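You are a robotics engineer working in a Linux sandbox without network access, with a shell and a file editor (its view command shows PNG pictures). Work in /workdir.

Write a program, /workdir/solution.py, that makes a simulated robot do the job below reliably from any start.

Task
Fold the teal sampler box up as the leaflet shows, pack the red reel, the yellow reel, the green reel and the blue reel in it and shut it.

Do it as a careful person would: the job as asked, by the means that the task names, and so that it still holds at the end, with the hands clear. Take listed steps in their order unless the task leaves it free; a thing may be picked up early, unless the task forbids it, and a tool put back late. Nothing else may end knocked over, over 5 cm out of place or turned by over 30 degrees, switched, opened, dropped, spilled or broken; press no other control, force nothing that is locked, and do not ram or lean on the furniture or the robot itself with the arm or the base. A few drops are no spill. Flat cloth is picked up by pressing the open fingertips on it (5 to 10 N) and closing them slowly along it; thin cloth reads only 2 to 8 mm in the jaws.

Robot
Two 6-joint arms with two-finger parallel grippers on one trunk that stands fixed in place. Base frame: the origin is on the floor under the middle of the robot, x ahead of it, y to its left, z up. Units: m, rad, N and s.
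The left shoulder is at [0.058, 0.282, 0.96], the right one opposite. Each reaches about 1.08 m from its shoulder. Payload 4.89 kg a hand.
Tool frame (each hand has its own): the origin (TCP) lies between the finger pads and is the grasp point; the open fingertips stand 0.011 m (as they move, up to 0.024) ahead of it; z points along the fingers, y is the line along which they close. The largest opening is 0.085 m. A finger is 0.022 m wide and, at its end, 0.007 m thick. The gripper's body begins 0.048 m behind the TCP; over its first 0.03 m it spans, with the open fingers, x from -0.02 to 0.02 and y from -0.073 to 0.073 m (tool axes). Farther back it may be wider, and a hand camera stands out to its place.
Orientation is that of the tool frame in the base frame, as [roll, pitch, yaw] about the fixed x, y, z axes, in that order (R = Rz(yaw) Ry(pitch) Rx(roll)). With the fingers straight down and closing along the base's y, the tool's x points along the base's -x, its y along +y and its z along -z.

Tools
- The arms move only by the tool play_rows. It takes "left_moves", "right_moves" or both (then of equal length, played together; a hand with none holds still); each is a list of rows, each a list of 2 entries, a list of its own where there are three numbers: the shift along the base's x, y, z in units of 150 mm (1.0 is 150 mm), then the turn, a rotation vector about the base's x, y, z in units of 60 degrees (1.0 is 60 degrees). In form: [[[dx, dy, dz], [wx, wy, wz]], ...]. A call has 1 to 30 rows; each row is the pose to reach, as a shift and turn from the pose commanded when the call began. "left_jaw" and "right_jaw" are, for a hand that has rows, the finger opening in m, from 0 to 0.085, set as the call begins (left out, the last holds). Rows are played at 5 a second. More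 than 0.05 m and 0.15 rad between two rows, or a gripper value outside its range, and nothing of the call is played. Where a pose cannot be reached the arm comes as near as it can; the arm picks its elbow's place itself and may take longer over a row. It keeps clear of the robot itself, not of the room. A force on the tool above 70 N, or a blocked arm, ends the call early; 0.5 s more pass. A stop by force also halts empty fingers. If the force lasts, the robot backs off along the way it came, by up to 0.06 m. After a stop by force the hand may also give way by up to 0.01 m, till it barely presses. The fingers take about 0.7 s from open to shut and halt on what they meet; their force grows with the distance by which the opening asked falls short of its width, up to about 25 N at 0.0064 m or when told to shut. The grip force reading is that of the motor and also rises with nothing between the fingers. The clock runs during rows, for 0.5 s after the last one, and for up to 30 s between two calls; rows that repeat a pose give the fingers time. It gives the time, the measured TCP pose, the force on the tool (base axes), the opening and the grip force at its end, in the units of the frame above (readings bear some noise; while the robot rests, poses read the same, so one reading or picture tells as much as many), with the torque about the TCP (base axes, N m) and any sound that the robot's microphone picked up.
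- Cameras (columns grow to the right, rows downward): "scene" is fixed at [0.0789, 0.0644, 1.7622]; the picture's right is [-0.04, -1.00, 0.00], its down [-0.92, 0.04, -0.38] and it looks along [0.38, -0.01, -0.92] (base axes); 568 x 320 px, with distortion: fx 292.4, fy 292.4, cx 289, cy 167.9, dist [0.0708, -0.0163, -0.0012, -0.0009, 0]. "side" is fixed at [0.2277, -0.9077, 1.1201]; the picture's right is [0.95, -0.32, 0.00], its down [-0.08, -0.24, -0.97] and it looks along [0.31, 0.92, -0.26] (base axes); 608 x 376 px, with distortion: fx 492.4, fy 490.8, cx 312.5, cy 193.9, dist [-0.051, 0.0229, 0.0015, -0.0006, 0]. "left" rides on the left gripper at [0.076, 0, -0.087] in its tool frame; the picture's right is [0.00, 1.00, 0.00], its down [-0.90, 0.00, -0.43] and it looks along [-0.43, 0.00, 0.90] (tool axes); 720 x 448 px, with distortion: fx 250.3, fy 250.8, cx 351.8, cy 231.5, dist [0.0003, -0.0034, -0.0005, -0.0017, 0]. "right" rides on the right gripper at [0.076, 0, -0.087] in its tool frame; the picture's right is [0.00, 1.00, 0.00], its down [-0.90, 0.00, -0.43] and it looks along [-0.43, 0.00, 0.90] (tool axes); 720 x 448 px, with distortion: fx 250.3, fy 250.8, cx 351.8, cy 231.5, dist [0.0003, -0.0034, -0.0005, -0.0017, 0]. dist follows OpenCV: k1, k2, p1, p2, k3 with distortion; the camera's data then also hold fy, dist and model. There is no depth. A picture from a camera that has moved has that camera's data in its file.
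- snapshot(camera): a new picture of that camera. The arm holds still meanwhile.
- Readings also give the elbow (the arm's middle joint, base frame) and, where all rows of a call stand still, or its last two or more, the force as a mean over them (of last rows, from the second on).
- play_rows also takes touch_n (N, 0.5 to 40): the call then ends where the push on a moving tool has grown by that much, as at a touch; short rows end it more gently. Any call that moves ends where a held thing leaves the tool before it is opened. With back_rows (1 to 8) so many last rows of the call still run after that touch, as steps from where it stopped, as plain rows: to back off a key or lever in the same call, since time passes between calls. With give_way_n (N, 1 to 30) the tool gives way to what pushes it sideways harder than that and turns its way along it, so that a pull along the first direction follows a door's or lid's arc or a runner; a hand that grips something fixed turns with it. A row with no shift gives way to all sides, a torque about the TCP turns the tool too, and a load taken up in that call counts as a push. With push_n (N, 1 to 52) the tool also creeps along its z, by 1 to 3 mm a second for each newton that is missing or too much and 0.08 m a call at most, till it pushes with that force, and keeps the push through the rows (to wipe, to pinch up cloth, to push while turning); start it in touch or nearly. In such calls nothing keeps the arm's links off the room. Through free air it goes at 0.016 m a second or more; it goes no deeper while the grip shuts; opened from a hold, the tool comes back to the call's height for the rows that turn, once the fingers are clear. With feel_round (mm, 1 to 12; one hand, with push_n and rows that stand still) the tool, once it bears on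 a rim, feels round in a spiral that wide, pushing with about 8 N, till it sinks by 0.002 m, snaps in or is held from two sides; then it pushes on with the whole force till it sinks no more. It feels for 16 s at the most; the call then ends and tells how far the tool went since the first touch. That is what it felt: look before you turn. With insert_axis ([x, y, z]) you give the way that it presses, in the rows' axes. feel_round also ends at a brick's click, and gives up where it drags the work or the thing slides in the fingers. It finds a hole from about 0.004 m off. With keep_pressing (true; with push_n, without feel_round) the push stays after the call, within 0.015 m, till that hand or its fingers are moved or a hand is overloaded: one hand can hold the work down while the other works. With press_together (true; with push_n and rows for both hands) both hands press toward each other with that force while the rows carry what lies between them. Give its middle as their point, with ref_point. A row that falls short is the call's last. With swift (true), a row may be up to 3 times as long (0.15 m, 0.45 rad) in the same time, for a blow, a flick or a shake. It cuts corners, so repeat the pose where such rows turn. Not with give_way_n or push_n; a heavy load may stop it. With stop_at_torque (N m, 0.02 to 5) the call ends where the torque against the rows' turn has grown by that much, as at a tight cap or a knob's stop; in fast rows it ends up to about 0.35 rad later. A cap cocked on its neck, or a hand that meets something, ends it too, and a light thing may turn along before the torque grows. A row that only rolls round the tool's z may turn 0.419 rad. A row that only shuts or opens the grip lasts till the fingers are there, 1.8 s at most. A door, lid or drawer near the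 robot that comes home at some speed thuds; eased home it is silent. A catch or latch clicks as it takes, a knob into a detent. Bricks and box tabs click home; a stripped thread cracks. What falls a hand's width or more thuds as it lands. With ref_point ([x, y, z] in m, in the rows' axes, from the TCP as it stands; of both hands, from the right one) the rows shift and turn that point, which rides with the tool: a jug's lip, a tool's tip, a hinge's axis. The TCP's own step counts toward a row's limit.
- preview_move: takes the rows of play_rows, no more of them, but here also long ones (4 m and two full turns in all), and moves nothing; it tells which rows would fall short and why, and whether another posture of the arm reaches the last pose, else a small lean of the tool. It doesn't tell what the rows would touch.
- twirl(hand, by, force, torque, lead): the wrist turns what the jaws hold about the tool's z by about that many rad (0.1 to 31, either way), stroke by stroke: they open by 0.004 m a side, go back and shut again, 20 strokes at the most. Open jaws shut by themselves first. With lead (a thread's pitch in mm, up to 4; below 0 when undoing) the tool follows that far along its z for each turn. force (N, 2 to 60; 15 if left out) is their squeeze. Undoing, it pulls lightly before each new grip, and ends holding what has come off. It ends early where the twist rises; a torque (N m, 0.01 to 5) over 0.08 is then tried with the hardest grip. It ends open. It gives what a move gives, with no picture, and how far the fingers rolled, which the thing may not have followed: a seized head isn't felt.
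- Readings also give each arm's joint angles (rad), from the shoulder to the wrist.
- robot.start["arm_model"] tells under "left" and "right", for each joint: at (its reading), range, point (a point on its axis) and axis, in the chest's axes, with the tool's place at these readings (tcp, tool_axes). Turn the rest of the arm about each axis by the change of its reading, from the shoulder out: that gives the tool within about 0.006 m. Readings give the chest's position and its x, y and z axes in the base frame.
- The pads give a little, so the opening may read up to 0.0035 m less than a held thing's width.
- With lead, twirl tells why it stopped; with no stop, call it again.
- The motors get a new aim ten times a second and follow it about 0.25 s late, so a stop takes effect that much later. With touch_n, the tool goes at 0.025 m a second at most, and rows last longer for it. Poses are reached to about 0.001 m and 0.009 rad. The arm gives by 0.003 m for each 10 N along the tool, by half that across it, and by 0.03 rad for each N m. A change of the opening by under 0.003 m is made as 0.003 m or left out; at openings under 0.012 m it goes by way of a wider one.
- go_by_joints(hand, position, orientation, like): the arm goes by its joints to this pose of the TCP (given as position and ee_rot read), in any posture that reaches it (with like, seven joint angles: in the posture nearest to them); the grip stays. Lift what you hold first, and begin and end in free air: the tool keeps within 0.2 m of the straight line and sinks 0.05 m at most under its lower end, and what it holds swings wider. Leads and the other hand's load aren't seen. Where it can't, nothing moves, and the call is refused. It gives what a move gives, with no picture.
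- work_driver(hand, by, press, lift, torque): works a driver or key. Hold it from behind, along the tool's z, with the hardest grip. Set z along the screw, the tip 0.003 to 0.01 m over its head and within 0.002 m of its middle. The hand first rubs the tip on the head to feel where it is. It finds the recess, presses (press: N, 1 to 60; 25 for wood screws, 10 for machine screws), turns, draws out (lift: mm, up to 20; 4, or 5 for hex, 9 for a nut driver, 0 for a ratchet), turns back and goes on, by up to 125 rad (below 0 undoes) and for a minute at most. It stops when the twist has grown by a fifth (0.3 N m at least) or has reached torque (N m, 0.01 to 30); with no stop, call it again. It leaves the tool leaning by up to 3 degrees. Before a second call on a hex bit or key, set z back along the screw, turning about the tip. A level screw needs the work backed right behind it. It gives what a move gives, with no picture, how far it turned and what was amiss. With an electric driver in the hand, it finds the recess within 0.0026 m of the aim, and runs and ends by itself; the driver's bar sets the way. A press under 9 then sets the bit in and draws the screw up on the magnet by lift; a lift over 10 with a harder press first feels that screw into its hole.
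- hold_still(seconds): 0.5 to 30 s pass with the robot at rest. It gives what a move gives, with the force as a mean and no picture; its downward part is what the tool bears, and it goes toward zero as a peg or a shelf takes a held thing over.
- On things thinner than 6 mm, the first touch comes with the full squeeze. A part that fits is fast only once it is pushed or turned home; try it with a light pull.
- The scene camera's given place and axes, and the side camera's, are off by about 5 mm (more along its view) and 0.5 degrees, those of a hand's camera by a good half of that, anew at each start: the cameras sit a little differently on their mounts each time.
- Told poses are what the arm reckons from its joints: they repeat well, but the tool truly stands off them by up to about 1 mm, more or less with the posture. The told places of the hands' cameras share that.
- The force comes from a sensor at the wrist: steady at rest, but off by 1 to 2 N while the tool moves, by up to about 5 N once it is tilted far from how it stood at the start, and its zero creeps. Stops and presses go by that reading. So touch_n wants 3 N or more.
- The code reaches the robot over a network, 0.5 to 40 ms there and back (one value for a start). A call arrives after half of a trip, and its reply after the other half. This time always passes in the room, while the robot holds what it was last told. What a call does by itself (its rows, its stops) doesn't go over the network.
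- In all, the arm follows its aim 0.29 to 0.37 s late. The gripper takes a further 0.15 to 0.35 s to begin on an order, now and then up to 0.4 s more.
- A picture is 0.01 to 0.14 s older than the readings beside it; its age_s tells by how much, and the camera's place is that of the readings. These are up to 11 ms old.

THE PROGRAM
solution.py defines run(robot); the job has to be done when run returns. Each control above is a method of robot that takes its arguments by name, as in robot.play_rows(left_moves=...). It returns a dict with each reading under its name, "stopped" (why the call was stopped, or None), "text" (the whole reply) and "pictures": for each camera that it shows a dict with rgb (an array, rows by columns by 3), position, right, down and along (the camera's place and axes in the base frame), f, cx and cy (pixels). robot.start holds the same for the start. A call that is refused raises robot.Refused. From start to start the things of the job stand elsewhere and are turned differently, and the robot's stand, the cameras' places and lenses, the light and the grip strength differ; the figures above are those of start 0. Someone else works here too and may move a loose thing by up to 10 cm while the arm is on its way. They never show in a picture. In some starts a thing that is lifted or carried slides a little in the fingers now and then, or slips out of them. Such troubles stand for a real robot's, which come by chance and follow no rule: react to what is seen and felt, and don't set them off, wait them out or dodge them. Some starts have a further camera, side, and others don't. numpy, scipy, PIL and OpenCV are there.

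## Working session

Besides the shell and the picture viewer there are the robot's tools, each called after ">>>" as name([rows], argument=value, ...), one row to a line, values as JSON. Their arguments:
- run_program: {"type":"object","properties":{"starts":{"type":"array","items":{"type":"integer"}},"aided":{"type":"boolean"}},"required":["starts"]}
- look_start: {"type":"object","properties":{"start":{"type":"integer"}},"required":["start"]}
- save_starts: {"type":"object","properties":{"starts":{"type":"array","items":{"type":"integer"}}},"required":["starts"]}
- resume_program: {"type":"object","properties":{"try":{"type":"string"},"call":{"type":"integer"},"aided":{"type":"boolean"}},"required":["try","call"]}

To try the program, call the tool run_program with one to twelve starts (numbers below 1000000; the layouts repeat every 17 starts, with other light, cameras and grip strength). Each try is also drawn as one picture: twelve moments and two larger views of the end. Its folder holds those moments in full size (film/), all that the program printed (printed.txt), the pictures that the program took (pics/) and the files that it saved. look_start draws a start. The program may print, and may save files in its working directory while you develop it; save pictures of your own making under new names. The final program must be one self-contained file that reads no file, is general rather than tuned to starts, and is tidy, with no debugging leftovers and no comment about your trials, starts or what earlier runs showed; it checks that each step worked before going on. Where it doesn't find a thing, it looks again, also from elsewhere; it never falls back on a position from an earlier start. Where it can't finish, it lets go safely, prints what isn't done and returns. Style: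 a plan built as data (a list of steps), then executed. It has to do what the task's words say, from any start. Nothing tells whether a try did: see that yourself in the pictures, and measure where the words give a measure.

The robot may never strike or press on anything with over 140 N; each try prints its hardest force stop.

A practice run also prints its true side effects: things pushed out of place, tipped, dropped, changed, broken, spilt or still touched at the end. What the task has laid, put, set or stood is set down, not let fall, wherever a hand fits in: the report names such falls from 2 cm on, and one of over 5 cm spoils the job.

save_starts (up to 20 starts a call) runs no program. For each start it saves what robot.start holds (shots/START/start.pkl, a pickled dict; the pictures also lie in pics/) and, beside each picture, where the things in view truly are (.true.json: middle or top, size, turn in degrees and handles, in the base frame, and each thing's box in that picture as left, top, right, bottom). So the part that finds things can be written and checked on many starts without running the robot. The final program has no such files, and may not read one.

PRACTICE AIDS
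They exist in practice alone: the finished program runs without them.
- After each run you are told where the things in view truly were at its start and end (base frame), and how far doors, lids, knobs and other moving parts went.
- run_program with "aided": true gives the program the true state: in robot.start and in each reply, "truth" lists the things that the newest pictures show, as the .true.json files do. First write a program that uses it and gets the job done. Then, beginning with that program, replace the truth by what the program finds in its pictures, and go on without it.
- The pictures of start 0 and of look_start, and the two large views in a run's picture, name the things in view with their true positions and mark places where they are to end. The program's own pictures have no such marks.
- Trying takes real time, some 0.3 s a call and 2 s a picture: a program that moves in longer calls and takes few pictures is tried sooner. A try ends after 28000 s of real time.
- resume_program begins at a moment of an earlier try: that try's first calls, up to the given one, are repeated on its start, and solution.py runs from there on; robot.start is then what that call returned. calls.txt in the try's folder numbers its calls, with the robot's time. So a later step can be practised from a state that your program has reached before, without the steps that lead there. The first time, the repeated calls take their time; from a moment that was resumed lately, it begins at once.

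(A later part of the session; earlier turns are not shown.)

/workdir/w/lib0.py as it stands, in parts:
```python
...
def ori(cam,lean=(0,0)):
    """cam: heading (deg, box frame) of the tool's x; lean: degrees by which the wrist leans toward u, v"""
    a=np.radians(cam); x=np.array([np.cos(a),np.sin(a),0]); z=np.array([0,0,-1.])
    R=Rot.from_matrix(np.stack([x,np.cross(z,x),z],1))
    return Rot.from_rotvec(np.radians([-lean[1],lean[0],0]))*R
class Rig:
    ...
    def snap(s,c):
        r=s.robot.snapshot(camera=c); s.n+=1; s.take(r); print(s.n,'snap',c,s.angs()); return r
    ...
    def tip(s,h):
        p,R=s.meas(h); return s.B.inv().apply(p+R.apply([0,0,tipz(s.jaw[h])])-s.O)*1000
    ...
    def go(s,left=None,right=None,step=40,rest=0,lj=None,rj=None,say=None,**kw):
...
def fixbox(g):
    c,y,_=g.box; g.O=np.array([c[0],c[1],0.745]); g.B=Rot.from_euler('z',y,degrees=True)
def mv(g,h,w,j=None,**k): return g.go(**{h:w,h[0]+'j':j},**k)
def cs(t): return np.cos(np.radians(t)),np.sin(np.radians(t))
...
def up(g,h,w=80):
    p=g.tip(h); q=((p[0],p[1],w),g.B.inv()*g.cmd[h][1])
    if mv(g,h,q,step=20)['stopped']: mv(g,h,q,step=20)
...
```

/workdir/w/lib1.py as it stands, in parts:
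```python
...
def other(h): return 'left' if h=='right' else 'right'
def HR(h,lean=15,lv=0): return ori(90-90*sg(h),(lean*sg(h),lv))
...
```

```bash
cd /workdir; ls; ls w; cat w/lib0.py
```

```text
pics
runs
shots
solution.py
start0
w
a.png
b.png
c.png
cam.py
e1.py
e2.py
e3.py
e4.py
e5.py
e6.py
lib0.py
lib1.py
m1.png
m2.png
mont.py
rect.py
show.py
import numpy as np, json
from scipy.spatial.transform import Rotation as Rot, Slerp
np.set_printoptions(precision=1,suppress=True,linewidth=200)
HANDS=('left','right')
def unit(v): v=np.array(v,float); return v/np.linalg.norm(v)
def tipz(jaw):
    s=(jaw*500-5.3)/57.15
    return 0.024-0.05715*(1-np.sqrt(1-s*s))
def ori(cam,lean=(0,0)):
    """cam: heading (deg, box frame) of the tool's x; lean: degrees by which the wrist leans toward u, v"""
    a=np.radians(cam); x=np.array([np.cos(a),np.sin(a),0]); z=np.array([0,0,-1.])
    R=Rot.from_matrix(np.stack([x,np.cross(z,x),z],1))
    return Rot.from_rotvec(np.radians([-lean[1],lean[0],0]))*R
class Rig:
    def __init__(s,robot):
        s.robot=robot; s.r=robot.start; s.ang={}; s.n=0
        s.cmd={h:s.meas(h) for h in HANDS}
        s.jaw={h:(0 if s.r[h+'_opening']<0.004 else min(.085,s.r[h+'_opening'])) for h in HANDS}
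        s.O=np.array([0.426,-0.1143,0.745]); s.B=Rot.from_euler('z',-88.4,degrees=True); s.box=None; s.things={}
        s.take(s.r)
    def meas(s,h): return np.array(s.r[h+'_position']),Rot.from_euler('xyz',s.r[h+'_ee_rot'])
    def take(s,r):
        if 'left_position' in r: s.r=r
        t=r.get('truth') or []
        if isinstance(t,dict): t=t['things']
        s.ang={}
        for x in t:
            s.things[x['name']]=x
            if x['name']=='teal sampler box': s.box=(x['centre'],x['yaw'],x['tilt'])
            elif x['name'].startswith('teal') and 'now' in x: s.ang[''.join(w[0] for w in x['name'].split()[3:])]=x['now']
    def snap(s,c):
        r=s.robot.snapshot(camera=c); s.n+=1; s.take(r); print(s.n,'snap',c,s.angs()); return r
    def angs(s):
        old=s.__dict__.setdefault('old',{}); o={k:v for k,v in sorted(s.ang.items()) if abs(v-old.get(k,0))>0.6}; old.update(o)
        b='' if s.box==s.__dict__.get('oldbox') else ' box %s %g t%g'%s.box; s.oldbox=s.box
        return ' '.join('%s=%g'%kv for kv in o.items())+b
    def world(s,h,p,R):
        R=s.B*R; return s.O+s.B.apply(np.array(p,float)/1000)-R.apply([0,0,tipz(s.jaw[h])]),R
    def tip(s,h):
        p,R=s.meas(h); return s.B.inv().apply(p+R.apply([0,0,tipz(s.jaw[h])])-s.O)*1000
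    def force(s,h): return s.B.inv().apply(s.r.get(h+'_mean force',s.r[h+'_contact_force']))
    def go(s,left=None,right=None,step=40,rest=0,lj=None,rj=None,say=None,**kw):
        paths={}
        for h,w,j in (('left',left,lj),('right',right,rj)):
            if w is None: continue
            if j is not None: s.jaw[h]=j; kw[h+'_jaw']=j
            if isinstance(w,tuple): w=[w]
            paths[h]=[s.cmd[h]]+[s.world(h,*q) for q in w]
        out={h:[] for h in paths}
        for i in range(max(len(p) for p in paths.values())-1):
            seg={h:(p[min(i,len(p)-1)],p[min(i+1,len(p)-1)]) for h,p in paths.items()}
            n=int(max(max(np.linalg.norm(b[0]-a[0])*1000/step,(b[1]*a[1].inv()).magnitude()/0.13) for a,b in seg.values()))+1
            for h,(a,b) in seg.items():
                w=(b[1]*a[1].inv()).as_rotvec(); t=np.array([0,0,tipz(s.jaw[h])])
                pa=a[0]+a[1].apply(t); pb=b[0]+b[1].apply(t)
                for k in range(1,n+1):
                    R=Rot.from_rotvec(w*k/n)*a[1]; out[h].append((pa+(pb-pa)*k/n-R.apply(t),R))
        for h in out: out[h]+=[out[h][-1]]*rest
        N=len(next(iter(out.values())))
        for i in range(0,N,30):
            for h in out:
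                p0,R0=s.cmd[h]
                kw[h+'_moves']=[[list((p-p0)/0.15),list((R*R0.inv()).as_rotvec()/(np.pi/3))] for p,R in out[h][i:i+30]]
                s.cmd[h]=out[h][i:i+30][-1]
            r=s.robot.play_rows(**kw); s.n+=1; s.take(r)
            extra=[l for l in r['text'].split('\n') if not l.startswith(('left_','right_','time_s','chest','left joints','right joints','stops so far'))]
            if extra: print('   >>',' | '.join(e.split('; the commanded')[0] for e in extra)[:300])
            if r['stopped'] or 'push_n' in kw:
                for h in (HANDS if r['stopped'] else out): s.cmd[h]=(s.meas(h)[0],s.cmd[h][1] if 'touch_n' in kw or 'push_n' in kw else s.meas(h)[1])
            if r['stopped']: break
        if say: print(s.n,say,*['%s %s F%s'%(h[0],s.tip(h),s.force(h)) for h in out],s.angs())
        return r
def fixbox(g):
    c,y,_=g.box; g.O=np.array([c[0],c[1],0.745]); g.B=Rot.from_euler('z',y,degrees=True)
def mv(g,h,w,j=None,**k): return g.go(**{h:w,h[0]+'j':j},**k)
def cs(t): return np.cos(np.radians(t)),np.sin(np.radians(t))
def hold(g,h,u,v,jaw=0.06,lean=15):
    s=1 if h=='right' else -1; R=ori(90-90*s,(lean*s,0)); z=3+11*cs(lean)[1]
    mv(g,h,[((u,v,80),R)],j=jaw,rest=2); mv(g,h,((u,v,z+4),R),step=20); mv(g,h,((u,v,z-9),R),step=3,rest=2,say='hold')
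def up(g,h,w=80):
    p=g.tip(h); q=((p[0],p[1],w),g.B.inv()*g.cmd[h][1])
    if mv(g,h,q,step=20)['stopped']: mv(g,h,q,step=20)
def side(g,h,wait):
    s=1 if h=='right' else -1; R=ori(90-90*s)
    P=lambda u,w:((s*u,0,w),R)
    def arc(t,r,dw=0): c,n=cs(t); return P(92.5+r*c+1.5*n,1.5+r*n-1.5*c+dw)
    mv(g,h,[P(142,80),P(142,6)],j=0,rest=1)
    mv(g,h,[P(141,-1),P(133.5,-1),P(133.5,-1)]+[arc(t,41,-.5) for t in range(5,46,5)],step=3,say='lift')
    mv(g,h,[P(135,34),P(143,20),P(141,3)],step=10,say='rest')
    mv(g,h,[P(133,3),arc(35,43,-15),arc(50,44,-15),arc(70,45,-14),arc(90,33),arc(110,35),arc(133,36)],step=5,rest=wait*5,say='over')
    mv(g,h,[arc(110,37),arc(90,38),P(110,42),P(110,80)],step=10,say='free')
def ear(g,h,e,top,wait=1):
    s=1 if h=='right' else -1; R=ori(90-90*s)
    def arc(t,r=36,w=27):
        c,n=cs(t); d=np.array([-n,c]); m=np.array([c,n])
        p=np.array([86,68.5])+r*d+1.5*m+np.array([11*np.clip(c*3,-1,1),7*np.clip(n*3,-1,1)])
        return ((s*p[0],e*p[1],w),R)
    mv(g,h,[((s*115,e*104,80),R),((s*115,e*104,27),R)],step=25)
    mv(g,h,[arc(t) for t in range(0,91,15)],step=8,say='ear90')
    mv(g,h,[arc(t) for t in np.linspace(105,top,5)],step=8,rest=5*wait,say='ear')
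    p=arc(top-25)[0]
    mv(g,h,[(p,R),((p[0]-s*5,p[1],80),R)],step=15,say='free')
```

```bash
cd /workdir; cat w/lib1.py; cat w/e5.py | tail -40; cat w/e6.py; cat w/show.py; cat w/cam.py
```

```text
def sg(h): return 1 if h=='right' else -1
def other(h): return 'left' if h=='right' else 'right'
def HR(h,lean=15,lv=0): return ori(90-90*sg(h),(lean*sg(h),lv))
def side(g,h,first):
    s=sg(h); R=HR(h,0); o=other(h); H=lambda w,u=25:((-s*u,0,w),HR(o))
    P=lambda u,w:((s*u,0,w),R)
    def arc(t,r,dw=0): c,n=cs(t); return P(92.5+r*c+1.5*n,1.5+r*n-1.5*c+dw)
    g.go(**{h:[P(141,70),P(141,3)],o:[H(70),H(9)]},lj=0,rj=0,step=35)
    mv(g,h,P(141,-3),step=1,touch_n=4); z=g.tip(h)[2]
    mv(g,o,H(-6),step=3)
    mv(g,h,[P(133.5,z),P(133.5,z)]+[arc(t,41,-.5) for t in range(5,46,5)],step=4,say='lift')
    mv(g,h,[P(135,30),P(142,18),P(141,3)],step=12,say='rest')
    mv(g,h,[P(133,3),arc(35,43,-15),arc(50,44,-15),arc(70,45,-14),arc(90,33),arc(110,35),arc(130,39),P(56,27),P(48,22)],step=7,say='over')
    g.take(g.robot.hold_still(seconds=6)); g.n+=1; print(g.angs())
    mv(g,h,[P(60,35),P(80,55),P(80,70)],step=12,say='free'); fixbox(g)
def ear(g,h,e,top):
    s=sg(h); R=HR(h,0)
    def arc(t,r=38,w=8):
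        c,n=cs(t); d=np.array([-n,c]); m=np.array([c,n])
        p=np.array([82,68.5])+r*d+1.5*m+np.array([11*np.clip(c*3,-1,1),7*np.clip(n*3,-1,1)])
        return ((s*p[0],e*p[1],w),R)
    mv(g,h,[((s*125,e*100,65),R),((s*125,e*100,8),R)],step=35)
    mv(g,h,[arc(t) for t in np.linspace(0,top,12)],step=14,rest=2,say='ear')
    p=arc(top-30)[0]
    mv(g,h,[(p,R),((p[0]-s*5,p[1],65),R)],step=25,say='free')
def square(g,h):
    s=sg(h); R=HR(h,0); P=lambda u,w:((s*u,0,w),R)
    mv(g,h,[P(120,65),P(120,30),P(105,30),P(92,32),P(92,32),P(110,32),P(110,65)],step=35,say='square')
def front(g):
    R=ori(0); L=HR('left',20)
    P=lambda v,w,l=0:((12,-v,w),ori(0,(0,l)))
    g.go(right=[((100,-150,70),R),P(176,70),P(176,3)],step=35)
    g.go(right=[P(176,-3)],step=1,touch_n=4)
    z=g.tip('right')[2]; p=g.tip('left'); g.go(left=((p[0],p[1],-6),L),step=4,say='push')
    def arc(t,r): c,n=cs(t); return P(120+6.5+r*c+1.5*n,1.5+r*n-1.5*c-.5)
    g.go(right=[P(167,z),P(167,z)]+[arc(t,40) for t in range(5,61,5)],step=4,say='lift')
    g.go(right=[arc(50,42),arc(40,43),arc(30,44),arc(25,50),P(176,8),P(175,3)],step=10,say='off')
    def arc2(a,b,dw=7): 
        c,n=cs(a); c2,n2=cs(a+b); return P(71.5+6.5+48*c+45*c2+1.5*n2,1.5+48*n+45*n2-dw)
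    g.go(right=[arc2(a,b) for a,b in ((0,25),(5,40),(12,50),(20,55),(35,55),(60,40),(90,15))],step=8,say='up')
    fixbox(g)
    for p in ([(50,78)],[(38,66)],[(30,50)],[(31,38,5)],[(36,28,10)],[(45,20,20)],[(52,17,25)],[(57,16,25)],[(60,16,25)]): g.go(right=[P(*q) for q in p],step=6,say='roll %s'%p)
    g.snap('side')
    g.go(right=[P(40,20,25),P(35,80,0)],step=15,say='free')
    g.snap('side')
    s=sg(h); R=HR(h,0)
    def arc(t,r=38,w=8):
        c,n=cs(t); d=np.array([-n,c]); m=np.array([c,n])
        p=np.array([82,68.5])+r*d+1.5*m+np.array([11*np.clip(c*3,-1,1),7*np.clip(n*3,-1,1)])
        return ((s*p[0],e*p[1],w),R)
    mv(g,h,[((s*125,e*100,65),R),((s*125,e*100,8),R)],step=35)
    mv(g,h,[arc(t) for t in np.linspace(0,top,12)],step=14,rest=2,say='ear')
    p=arc(top-30)[0]
    mv(g,h,[(p,R),((p[0]-s*5,p[1],65),R)],step=25,say='free')
def square(g,h):
    s=sg(h); R=HR(h,0); P=lambda u,w:((s*u,0,w),R)
    mv(g,h,[P(120,65),P(120,30),P(105,30),P(92,32),P(92,32),P(110,32),P(110,65)],step=35,say='square')
def front(g):
    R=ori(0); L=HR('left',20)
    P=lambda v,w,l=0:((12,-v,w),ori(0,(0,l)))
    g.go(right=[((100,-150,70),R),P(176,70),P(176,3)],step=35)
    g.go(right=[P(176,-3)],step=1,touch_n=4)
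    z=g.tip('right')[2]; p=g.tip('left'); g.go(left=((p[0],p[1],-6),L),step=4,say='push')
    def arc(t,r): c,n=cs(t); return P(120+6.5+r*c+1.5*n,1.5+r*n-1.5*c-.5)
    g.go(right=[P(167,z),P(167,z)]+[arc(t,40) for t in range(5,61,5)],step=4,say='lift')
    g.go(right=[arc(50,42),arc(40,43),arc(30,44),arc(25,50),P(176,8),P(175,3)],step=10,say='off')
    def arc2(a,b,dw=7): 
        c,n=cs(a); c2,n2=cs(a+b); return P(71.5+6.5+48*c+45*c2+1.5*n2,1.5+48*n+45*n2-dw)
    g.go(right=[arc2(a,b) for a,b in ((0,25),(5,40),(12,50),(20,55),(35,55),(60,40),(90,15))],step=8,say='up')
    fixbox(g)
    for p in ([(50,78)],[(38,66)],[(30,50)],[(31,38,5)],[(36,28,10)],[(45,20,20)],[(52,17,25)],[(57,16,25)],[(60,16,25)]): g.go(right=[P(*q) for q in p],step=6,say='roll %s'%p)
    g.snap('side')
    g.go(right=[P(40,20,25),P(35,80,0)],step=15,say='free')
    g.snap('side')
def run(robot):
    g=Rig(robot)
    g.go(left=((-25,0,140),HR('left')),right=((142,0,120),ori(0)),lj=0,rj=0)
    g.snap('left')
    side(g,'right',1); up(g,'left',70); side(g,'left',0)
    ear(g,'left',-1,158); ear(g,'left',1,166); square(g,'left')
    up(g,'right',70); fixbox(g)
    L=HR('left',20)
    g.go(left=[((-42,25,70),L),((-42,25,10),L)],right=((125,-100,70),ori(0))); g.go(left=((-42,25,0),L),step=3)
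    ear(g,'right',-1,158); ear(g,'right',1,166); square(g,'right')
    front(g)
def run(robot):
    g=Rig(robot)
    g.snap('right'); fixbox(g)
    P=lambda v,w,l=0,m=0:((30,-v,w),ori(0,(m,l)))
    g.go(right=[P(*q) for q in [(38,66),(30,50),(31,38,5,5),(37,29,10,10),(43,20,15,10),(44,10,15,10)]],step=10,say='roll')
    g.go(right=P(44,3,15,10),step=3,say='floor')
    L=HR('left',12); Q=lambda v,w:((-35,-v,w),L)
    up(g,'left',70)
    g.go(left=[Q(63,70),Q(63,70),Q(63,70),Q(63,9)],lj=0.04,step=25,say='straddle')
    r=g.go(left=[Q(68.5,9)],lj=0,step=2,rest=5,say='pinch'); print(r['left_opening'],r['left_grip_force'])
    g.snap('side')
    g.go(right=[P(35,30,15,10),P(40,60,0,10),P(64,58,0,10),P(64,52,0,10)],step=20,say='over')
    for w in (46,43,40): r=g.go(right=P(64,w,0,10),step=2,rest=1,say='press'); print(r['left_opening'])
    g.go(right=P(64,80,0,10),step=20,say='up')
    g.go(left=[Q(68.5,9)],lj=0.03,rest=4,say='open')
    g.go(left=[Q(68.5,80)],step=25,say='up')
    g.snap('side')
import sys, glob, os, numpy as np, cv2
from PIL import Image
# show.py RUN [cols] [width] names...   (RUN: number or 'last'); names: substrings of picture files
run=sys.argv[1]
d=sorted(glob.glob('runs/*'),key=lambda p:int(os.path.basename(p).split('_')[0]))[-1] if run=='last' else glob.glob('runs/%03d_*'%int(run))[0]
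cols=int(sys.argv[2]); W=int(sys.argv[3]); names=sys.argv[4:]
fs=sorted(f for f in glob.glob(d+'/pics/*.png') if not os.path.basename(f).startswith('000'))
if names: fs=[f for n in names for f in sorted(glob.glob(d+'/pics/*.png')+glob.glob(d+'/*.png')+glob.glob(d+'/film/*.png')) if n in f[len(d):] and ('000_' in n or '/000_' not in f)]
ims=[]
for f in fs:
    im=np.array(Image.open(f).convert('RGB'))
    if 'side' in f and os.environ.get('CROP'):
        a=list(map(int,os.environ['CROP'].split(','))); im=im[a[1]:a[3],a[0]:a[2]]
    if f.endswith(('_left.png','_right.png')): im=im[::-1,::-1]
    im=cv2.resize(im,(W,int(W*448/720)),interpolation=cv2.INTER_CUBIC if W>im.shape[1] else cv2.INTER_AREA)
    im=(255*(im/255)**0.75).astype(np.uint8)
    cv2.putText(im,os.path.basename(f)[:-4],(4,16),0,0.55,(255,255,0),2); ims.append(im)
while len(ims)%cols: ims.append(np.zeros_like(ims[0]))
Image.fromarray(np.vstack([np.hstack(ims[i:i+cols]) for i in range(0,len(ims),cols)])).save('w/a.png'); print(d,len(fs))
import numpy as np, json, cv2
from PIL import Image
def load(path):
    c=json.load(open(path+'.json')); c['rgb']=np.array(Image.open(path+'.png').convert('RGB')); return c
def project(c,P):
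    P=np.asarray(P,float)-np.array(c['position'])
    x=P@np.array(c['right']); y=P@np.array(c['down']); z=P@np.array(c['along'])
    x=x/z;y=y/z;k1,k2,p1,p2,k3=c['dist'];r=x*x+y*y;s=1+k1*r+k2*r*r+k3*r**3
    xd=x*s+2*p1*x*y+p2*(r+2*x*x); yd=y*s+p1*(r+2*y*y)+2*p2*x*y
    return np.stack([c['f']*xd+c['cx'],c['fy']*yd+c['cy']],-1)
```

```bash
cd /workdir; cat runs/016_start0/calls.txt | tail -25; ls runs/016_start0 runs/016_start0/pics; cat shots/0/pics/000_scene.true.json | head -c 5000
```

```text
34 87.0 s play_rows
35 88.6 s play_rows
36 91.2 s play_rows
37 93.9 s play_rows
38 95.5 s play_rows
39 97.0 s play_rows
40 100.8 s play_rows
41 102.9 s play_rows
42 107.7 s play_rows
43 109.2 s play_rows
44 109.2 s snapshot
45 112.5 s play_rows
46 113.7 s play_rows
47 115.2 s play_rows
48 117.6 s play_rows
49 119.9 s play_rows
50 119.9 s snapshot
51 122.2 s play_rows
52 123.8 s play_rows
53 125.1 s play_rows
54 126.3 s play_rows
55 127.4 s play_rows
56 129.8 s play_rows
57 131.1 s play_rows
58 131.1 s snapshot
runs/016_start0:
calls.txt
film
film.png
pics
printed.txt
solution.py

runs/016_start0/pics:
061_right.json
061_right.png
069_side.json
069_side.png
078_side.json
078_side.png
{"time_s": 0.0, "things": [{"name": "teal sampler box", "centre": [0.426, -0.114, 0.746], "size": [0.163, 0.143, 0.003], "yaw": -88.0, "tilt": 0, "foot_top_z": [0.745, 0.748], "box": [311, 166, 362, 206]}, {"name": "red reel", "centre": [0.243, -0.002, 0.761], "size": [0.044, 0.044, 0.032], "yaw": 136.0, "tilt": 0, "foot_top_z": [0.745, 0.777], "box": [302, 229, 316, 244]}, {"name": "teal sampler box inside", "top": [0.428, -0.114, 0.748], "size": [0.136, 0.106], "yaw": -88.0}, {"name": "yellow reel", "centre": [0.314, 0.057, 0.761], "size": [0.044, 0.044, 0.032], "yaw": -95.0, "tilt": 0, "foot_top_z":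 [0.745, 0.777], "box": [284, 209, 297, 224]}, {"name": "green reel", "centre": [0.459, 0.056, 0.761], "size": [0.044, 0.044, 0.032], "yaw": -83.0, "tilt": 0, "foot_top_z": [0.745, 0.777], "box": [283, 170, 296, 184]}, {"name": "blue reel", "centre": [0.562, 0.034, 0.761], "size": [0.044, 0.044, 0.032], "yaw": -47.0, "tilt": 0, "foot_top_z": [0.745, 0.777], "box": [288, 145, 300, 159]}, {"name": "show tray leaflet", "centre": [0.803, 0.375, 0.884], "size": [0.42, 0.17, 0.277], "yaw": -90.0, "tilt": 0, "foot_top_z": [0.745, 1.022], "box": [123, 39, 259, 124]}, {"name": "side rail", "centre": [0.668, 0.26, 0.753], "size": [0.244, 0.018, 0.016], "yaw": -90.0, "tilt": 0, "foot_top_z": [0.745, 0.761], "box": [203, 126, 266, 136]}, {"name": "side rail", "centre": [0.62, 0.26, 0.753], "size": [0.244, 0.018, 0.016], "yaw": -90.0, "tilt": 0, "foot_top_z": [0.745, 0.761], "box": [202, 137, 267, 146]}, {"name": "corner post", "centre": [0.57, 0.285, 0.768], "size": [0.018, 0.018, 0.046], "yaw": -90.0, "tilt": 0, "foot_top_z": [0.745, 0.791], "box": [224, 149, 230, 156]}, {"name": "corner post", "centre": [0.57, 0.235, 0.768], "size": [0.018, 0.018, 0.046], "yaw": -90.0, "tilt": 0, "foot_top_z": [0.745, 0.791], "box": [238, 148, 244, 156]}, {"name": "corner post", "centre": [0.57, 0.335, 0.768], "size": [0.018, 0.018, 0.046], "yaw": -90.0, "tilt": 0, "foot_top_z": [0.745, 0.791], "box": [210, 149, 217, 157]}, {"name": "light switch rocker", "centre": [0.886, -0.25, 1.143], "handles": [[0.887, -0.25, 1.123]], "moves": "turns", "axis": [0.0, -1.0, 0.0], "pivot": [0.887, -0.25, 1.143], "now": 7.0, "shut_open": [-7.0, 7.0], "box": [375, -2, 390, 1]}, {"name": "corner post", "centre": [0.57, 0.185, 0.768], "size": [0.018, 0.018, 0.046], "yaw": -90.0, "tilt": 0, "foot_top_z": [0.745, 0.791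], "box": [251, 147, 257, 156]}, {"name": "teal sampler box right lid wing", "centre": [0.615, -0.203, 0.746], "handles": [[0.625, -0.215, 0.746]], "moves": "turns", "axis": [-1.0, -0.03, 0.0], "pivot": [0.611, -0.186, 0.746], "now": 0.0, "shut_open": [90.0, 0.0], "box": [348, 126, 360, 154]}, {"name": "end board", "centre": [0.515, 0.11, 0.765], "size": [0.15, 0.015, 0.04], "yaw": 0.0, "tilt": 0, "foot_top_z": [0.745, 0.785], "box": [271, 143, 277, 184]}]}
```

View /workdir/start0/pics/000_side.png

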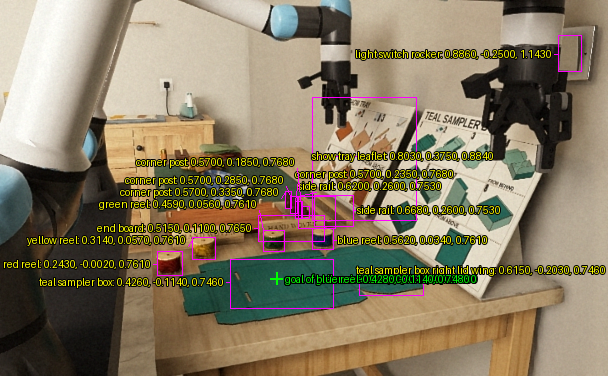

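View /workdir/start0/pics/000_scene.png

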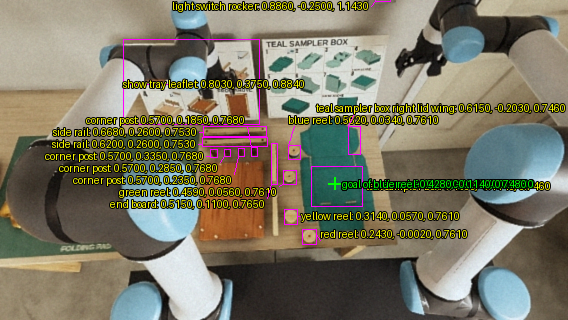

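```bash
cd /workdir; CROP=150,150,480,355 python3 w/show.py 16 1 1000 078_side; ls runs; ls runs/002*/pics runs/003*/pics
```

```text
runs/016_start0 1
002_start0
003_start0
004_start0
005_start0
006_start0
007_start0
008_start0
009_start0
010_start0
011_start0
012_start0
013_start0
014_start0
015_start0
016_start0
runs/002_start0/pics:
000_left.json
000_left.png
000_right.json
000_right.png
000_scene.json
000_scene.png
000_side.json
000_side.png
003_right.json
003_right.png
006_right.json
006_right.png
009_right.json
009_right.png
012_right.json
012_right.png
015_right.json
015_right.png
018_right.json
018_right.png
020_right.json
020_right.png
022_right.json
022_right.png

runs/003_start0/pics:
000_left.json
000_left.png
000_right.json
000_right.png
000_scene.json
000_scene.png
000_side.json
000_side.png
004_right.json
004_right.png
015_side.json
015_side.png
016_left.json
016_left.png
```

View /workdir/w/a.png

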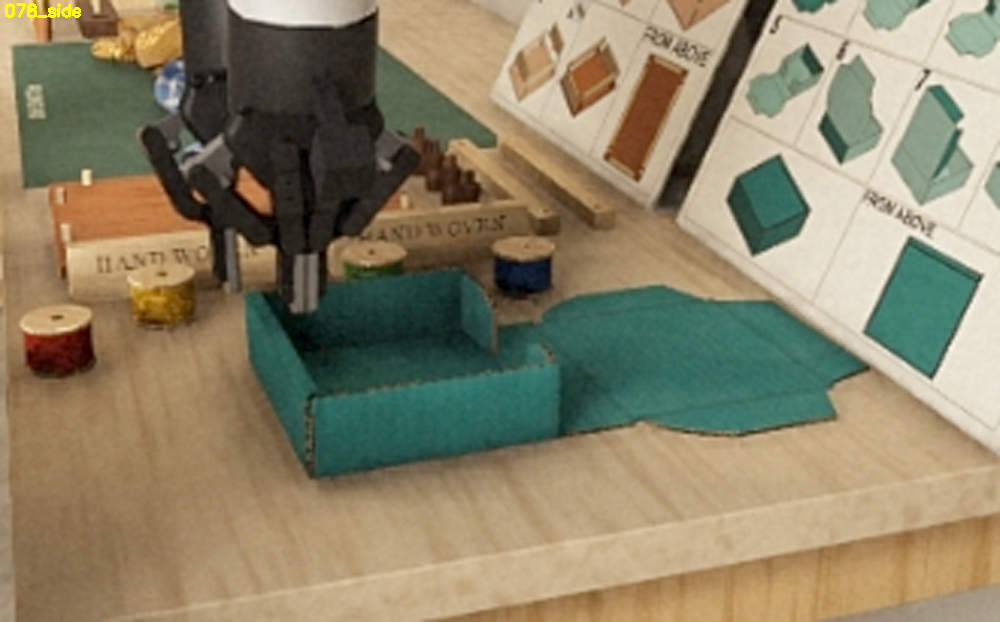

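```bash
cd /workdir; cat > w/e7.py <<'EOF'
def flat(g,h,hinge,out,L,half,R,hp,HRR,top,wait):
    o=other(h); hinge=np.array(hinge,float); out=np.array(out,float)
    P=lambda x,w:((*(hinge+out*(x+half)),w),R)
    H=lambda w:((*hp,w),HRR)
    def arc(t,r,dw=0): c,n=cs(t); return P(r*c+1.5*n,1.5+r*n-1.5*c+dw)
    g.go(**{h:[P(L+3.5,70),P(L+3.5,3)],o:[H(70),H(9)]},lj=0,rj=0,step=35)
    mv(g,h,P(L+3.5,-3),step=1,touch_n=4); z=g.tip(h)[2]
    mv(g,o,H(-6),step=3,say='hold')
    mv(g,h,[P(L-4,z),P(L-4,z)]+[arc(t,L-4,-.5) for t in range(5,51,5)],step=4,say='lift')
    mv(g,h,[P(L-3,L*.66),P(L+4.5,L*.4),P(L+3.5,2)],step=12,say='rest')
    d=L/3
    mv(g,h,[P(L-4.5,2),arc(35,L-2,-d),arc(50,L-1,-d),arc(70,L,-d),arc(90,L-10),arc(110,L-9),arc(130,L-8),arc(150,L-8),arc(top,L-8)],step=7,rest=wait*5,say='over')
    mv(g,h,[arc(150,L-6),arc(120,L),P(0,70)],step=12,say='free'); fixbox(g)
def run(robot):
    g=Rig(robot)
    g.go(left=[((-35,-70,90),HR('left')),((-60,150,200),HR('left'))],right=[((30,-60,90),ori(0)),((0,0,70),ori(0))],lj=0)
    g.snap('left'); fixbox(g)
    g.go(right=((0,0,8),ori(0)),step=30); g.go(right=((0,0,-2),ori(0)),step=3,say='press')
    g.go(right=((10,-70,-2),ori(0)),step=12,say='drag'); g.go(right=((10,-70,70),ori(0)),step=30,say='up'); fixbox(g)
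    flat(g,'right',(77,195),(1,0),36,11,ori(0),(-25,195),HR('left'),172,2)
    up(g,'left',70)
    flat(g,'left',(-77,195),(-1,0),36,11,ori(180),(25,195),HR('right'),172,2)
    up(g,'right',70)
    g.go(right=((60,280,70),ori(0,(10,0))))
    flat(g,'right',(8,250),(0,1),36,6.5,ori(0),(-5,145),HR('left',20,-12),178,3)
    up(g,'left',70)
    g.snap('side')
EOF
cat w/lib0.py w/lib1.py w/e7.py > solution.py
```

```text
(no output)
```

>>> resume_program(try="016_start0", call=58, aided=true)

```text
start 0: the program ran to its end; ended at 206 s after 33 calls; force stops 0; side effects: none; picture: runs/017_start0/film.png
truly, at the start (base frame, m): teal sampler box middle [0.426, -0.114, 0.746], turned -88.0 degrees; red reel middle [0.243, -0.002, 0.761], turned 136.0 degrees; teal sampler box inside top [0.428, -0.114, 0.748], turned -88.0 degrees; yellow reel middle [0.314, 0.057, 0.761], turned -95.0 degrees; green reel middle [0.459, 0.056, 0.761], turned -83.0 degrees; blue reel middle [0.562, 0.034, 0.761], turned -47.0 degrees; show tray leaflet middle [0.803, 0.375, 0.884], turned -90.0 degrees; side rail middle [0.668, 0.26, 0.753], turned -90.0 degrees; side rail middle [0.62, 0.26, 0.753], turned -90.0 degrees; corner post middle [0.57, 0.285, 0.768], turned -90.0 degrees; corner post middle [0.57, 0.235, 0.768], turned -90.0 degrees; corner post middle [0.57, 0.335, 0.768], turned -90.0 degrees; light switch rocker middle [0.886, -0.25, 1.143], turned to 7.0 degrees (shut -7.0, open 7.0); corner post middle [0.57, 0.185, 0.768], turned -90.0 degrees; teal sampler box right lid wing middle [0.615, -0.203, 0.746], turned to 0.0 degrees (shut 90.0, open 0.0); end board middle [0.515, 0.11, 0.765], turned 0.0 degrees
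truly, at the end (base frame, m): teal sampler box middle [0.384, -0.122, 0.747], turned -89.0 degrees; red reel middle [0.243, -0.002, 0.761], turned 136.0 degrees; teal sampler box inside top [0.386, -0.122, 0.748], turned -89.0 degrees; yellow reel middle [0.314, 0.057, 0.761], turned -95.0 degrees; green reel middle [0.459, 0.056, 0.761], turned -83.0 degrees; blue reel middle [0.556, 0.033, 0.767], turned 28.0 degrees; teal sampler box lid flap middle [0.631, -0.116, 0.764], turned to 98.9 degrees (shut 90.0, open 0.0); teal sampler box lid middle [0.567, -0.117, 0.746], turned to 0.1 degrees (shut 90.0, open 0.0); teal sampler box back wall middle [0.478, -0.12, 0.747], turned to -0.1 degrees (shut 90.0, open 0.0); teal sampler box left back ear middle [0.452, -0.064, 0.769], turned to 85.8 degrees (shut 90.0, open 0.0); teal sampler box right back ear middle [0.456, -0.176, 0.769], turned to 85.4 degrees (shut 90.0, open 0.0); teal sampler box right lid wing middle [0.572, -0.193, 0.763], turned to 93.1 degrees (shut 90.0, open 0.0); teal sampler box left lid wing middle [0.567, -0.023, 0.747], turned to 0.4 degrees (shut 90.0, open 0.0); sampler box leaflet middle [0.808, -0.083, 0.884], turned -90.0 degrees; teal sampler box left side middle [0.382, -0.04, 0.769], turned to 89.8 degrees (shut 90.0, open 0.0); teal sampler box right side middle [0.386, -0.204, 0.769], turned to 89.8 degrees (shut 90.0, open 0.0)
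truly, parts that move: light switch rocker turns from -7 (shut) to 7 (open) degrees: 7 at the start, 7 to 7 on the way, 7 at the end; teal sampler box right lid wing turns from 90 (shut) to 0 (open) degrees: 0 at the start, 0 to 168.5 on the way, 93.1 at the end; teal sampler box inner wall turns from 90 (shut) to 0 (open) degrees: 11.3 at the start, 11.3 to 102.8 on the way, 98.5 at the end; teal sampler box left side turns from 90 (shut) to 0 (open) degrees: 83.7 at the start, 83.7 to 90 on the way, 89.8 at the end; teal sampler box left back ear turns from 90 (shut) to 0 (open) degrees: 86.1 at the start, 85.8 to 86.1 on the way, 85.8 at the end; teal sampler box wall top turns from 90 (shut) to 0 (open) degrees: 30.7 at the start, 30.7 to 97.2 on the way, 80.5 at the end; teal sampler box front wall turns from 90 (shut) to 0 (open) degrees: 90.7 at the start, 88.5 to 90.7 on the way, 89.4 at the end; teal sampler box right front ear turns from 90 (shut) to 0 (open) degrees: 92.3 at the start, 89.5 to 92.3 on the way, 89.6 at the end
2 snap left fw=89.4 iw=98.5 lbe=86 ls=89.9 rbe=85.5 rfe=89.6 rs=89.8 wt=80.5 box [0.431, -0.115, 0.747] -88 t0
4 press r [-0.1 -0.3  2.7] F[ 1.8 -2.5 14.7]  box [0.431, -0.115, 0.746] -88 t0
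5 drag r [  9.4 -66.8   2.6] F[-0.3  5.4 12.4]  box [0.385, -0.123, 0.746] -88 t0
6 up r [ 10.2 -70.1  69.9] F[ 1.   0.1 -0.1]  box [0.384, -0.123, 0.746] -88 t0
   >> stopped in row 6 (right hand): the force on the tool changed by as much as was asked
9 hold l [-24.5 195.7   5.6] F[-2.6 -3.1 23.3]  box [0.384, -0.123, 0.747] -88 t0
10 lift r [113.8 194.6  27.2] F[12.4  0.1  5.7] rlw=46.4 box [0.384, -0.122, 0.747] -88 t0
11 rest r [128.4 193.9   2.5] F[0.2 0.1 0.9] rlw=18.9
12 over r [ 61.3 194.3   8.1] F[2.2 0.4 3.8] rlw=168.5
13 free r [ 88.5 194.3  70.2] F[-0.  -0.1  0. ] rlw=93.2
   >> stopped in row 3 (left hand): the force on the tool changed by as much as was asked
17 hold r [ 25.6 194.9   4.8] F[ 3.1 -7.8 27.1]  box [0.383, -0.122, 0.747] -88 t0
18 lift l [-108.2  197.9   30.9] F[ 4.8  5.  15.1]  box [0.384, -0.122, 0.747] -88 t0
19 rest l [-123.1  200.2   31.4] F[ 4.9 -0.5 63.2] 
20 over l [-61.2 194.8   5.3] F[ 0.2 -0.1  0.8] 
21 free l [-88.4 194.9  68.7] F[ 0.3  0.8 -0.4] 
   >> stopped in row 7 (right hand): the force on the tool changed by as much as was asked
26 hold l [ -5.9 144.9   6.6] F[-6.3 -7.3 25.2]  box [0.384, -0.122, 0.746] -88 t0
27 lift r [  8.3 280.6  25.9] F[0.8 6.6 1.5] lf=42.6 box [0.384, -0.122, 0.747] -88 t0
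28 rest r [  7.8 296.5   3.1] F[-0.2  2.4  1.7] lf=13.4
30 over r [  8.7 228.5   6. ] F[0.7 1.3 5.6] lf=172 box [0.384, -0.122, 0.747] -89 t0
31 free r [  8.5 256.5  69.6] F[ 1.   0.4 -0.1] lf=98.9
33 snap side
```

```bash
cd /workdir; CROP=120,150,450,355 python3 w/show.py last 1 900 _side; tail -8 runs/017*/calls.txt; grep -n "" runs/017*/calls.txt | sed -n 68,76p
```

```text
runs/017_start0 2
84 188.8 s play_rows
85 192.1 s play_rows
86 193.6 s play_rows
87 200.2 s play_rows
88 201.3 s play_rows
89 204.4 s play_rows
90 205.8 s play_rows
91 205.8 s snapshot
68:68 148.7 s play_rows
69:69 150.2 s play_rows
70:70 156.2 s play_rows
71:71 158.3 s play_rows
72:72 159.7 s play_rows
73:73 162.2 s play_rows
74:74 163.4 s play_rows
75:75 165.1 s play_rows
76:76 169.7 s play_rows
```

View /workdir/w/a.png

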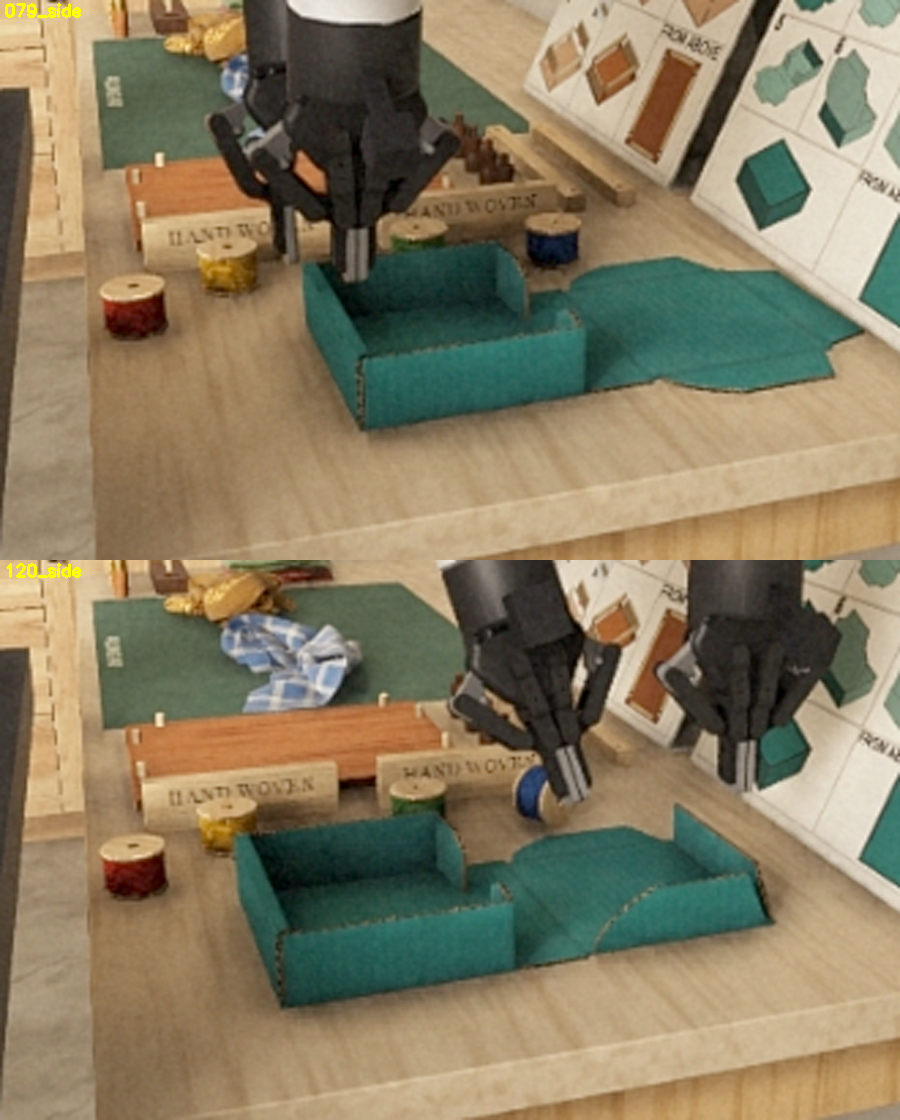

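```bash
cd /workdir; sed -n '1,/^def run/p' w/e7.py | head -n -1 > w/lib2.py; cat > w/e8.py <<'EOF'
def run(robot):
    g=Rig(robot)
    g.go(left=[((-60,150,200),HR('left'))],right=[((25,205,70),HR('right'))],lj=0)
    g.snap('left'); fixbox(g)
    flat(g,'left',(-77,218),(-1,0),36,11,ori(180),(25,205),HR('right'),172,2)
    up(g,'right',70)
    # raise
    R=ori(0); L=HR('left',20,-10)
    P=lambda v,w:((8,v+6.5,w),R)
    def arc(t,r,dw=0): c,n=cs(t); return P(71.5+r*c+1.5*n,1.5+r*n-1.5*c+dw)
    g.go(left=[((-15,10,70),L),((-15,10,9),L)],right=[P(258,70),P(258,2)])
    g.go(left=((-15,10,-4),L),step=3,say='hold')
    g.go(right=[P(249,1.5)],step=4,say='touch')
    for t in (10,20,30,40):
        g.go(right=[arc(t-5,177),arc(t,177)],step=8,say='lift%d'%t)
    g.snap('side')
    g.go(right=[arc(30,179),arc(20,181),arc(10,186),P(259,10)],step=15,say='off')
    g.snap('side')
EOF
cat w/lib0.py w/lib1.py w/lib2.py w/e8.py > solution.py
```

```text
(no output)
```

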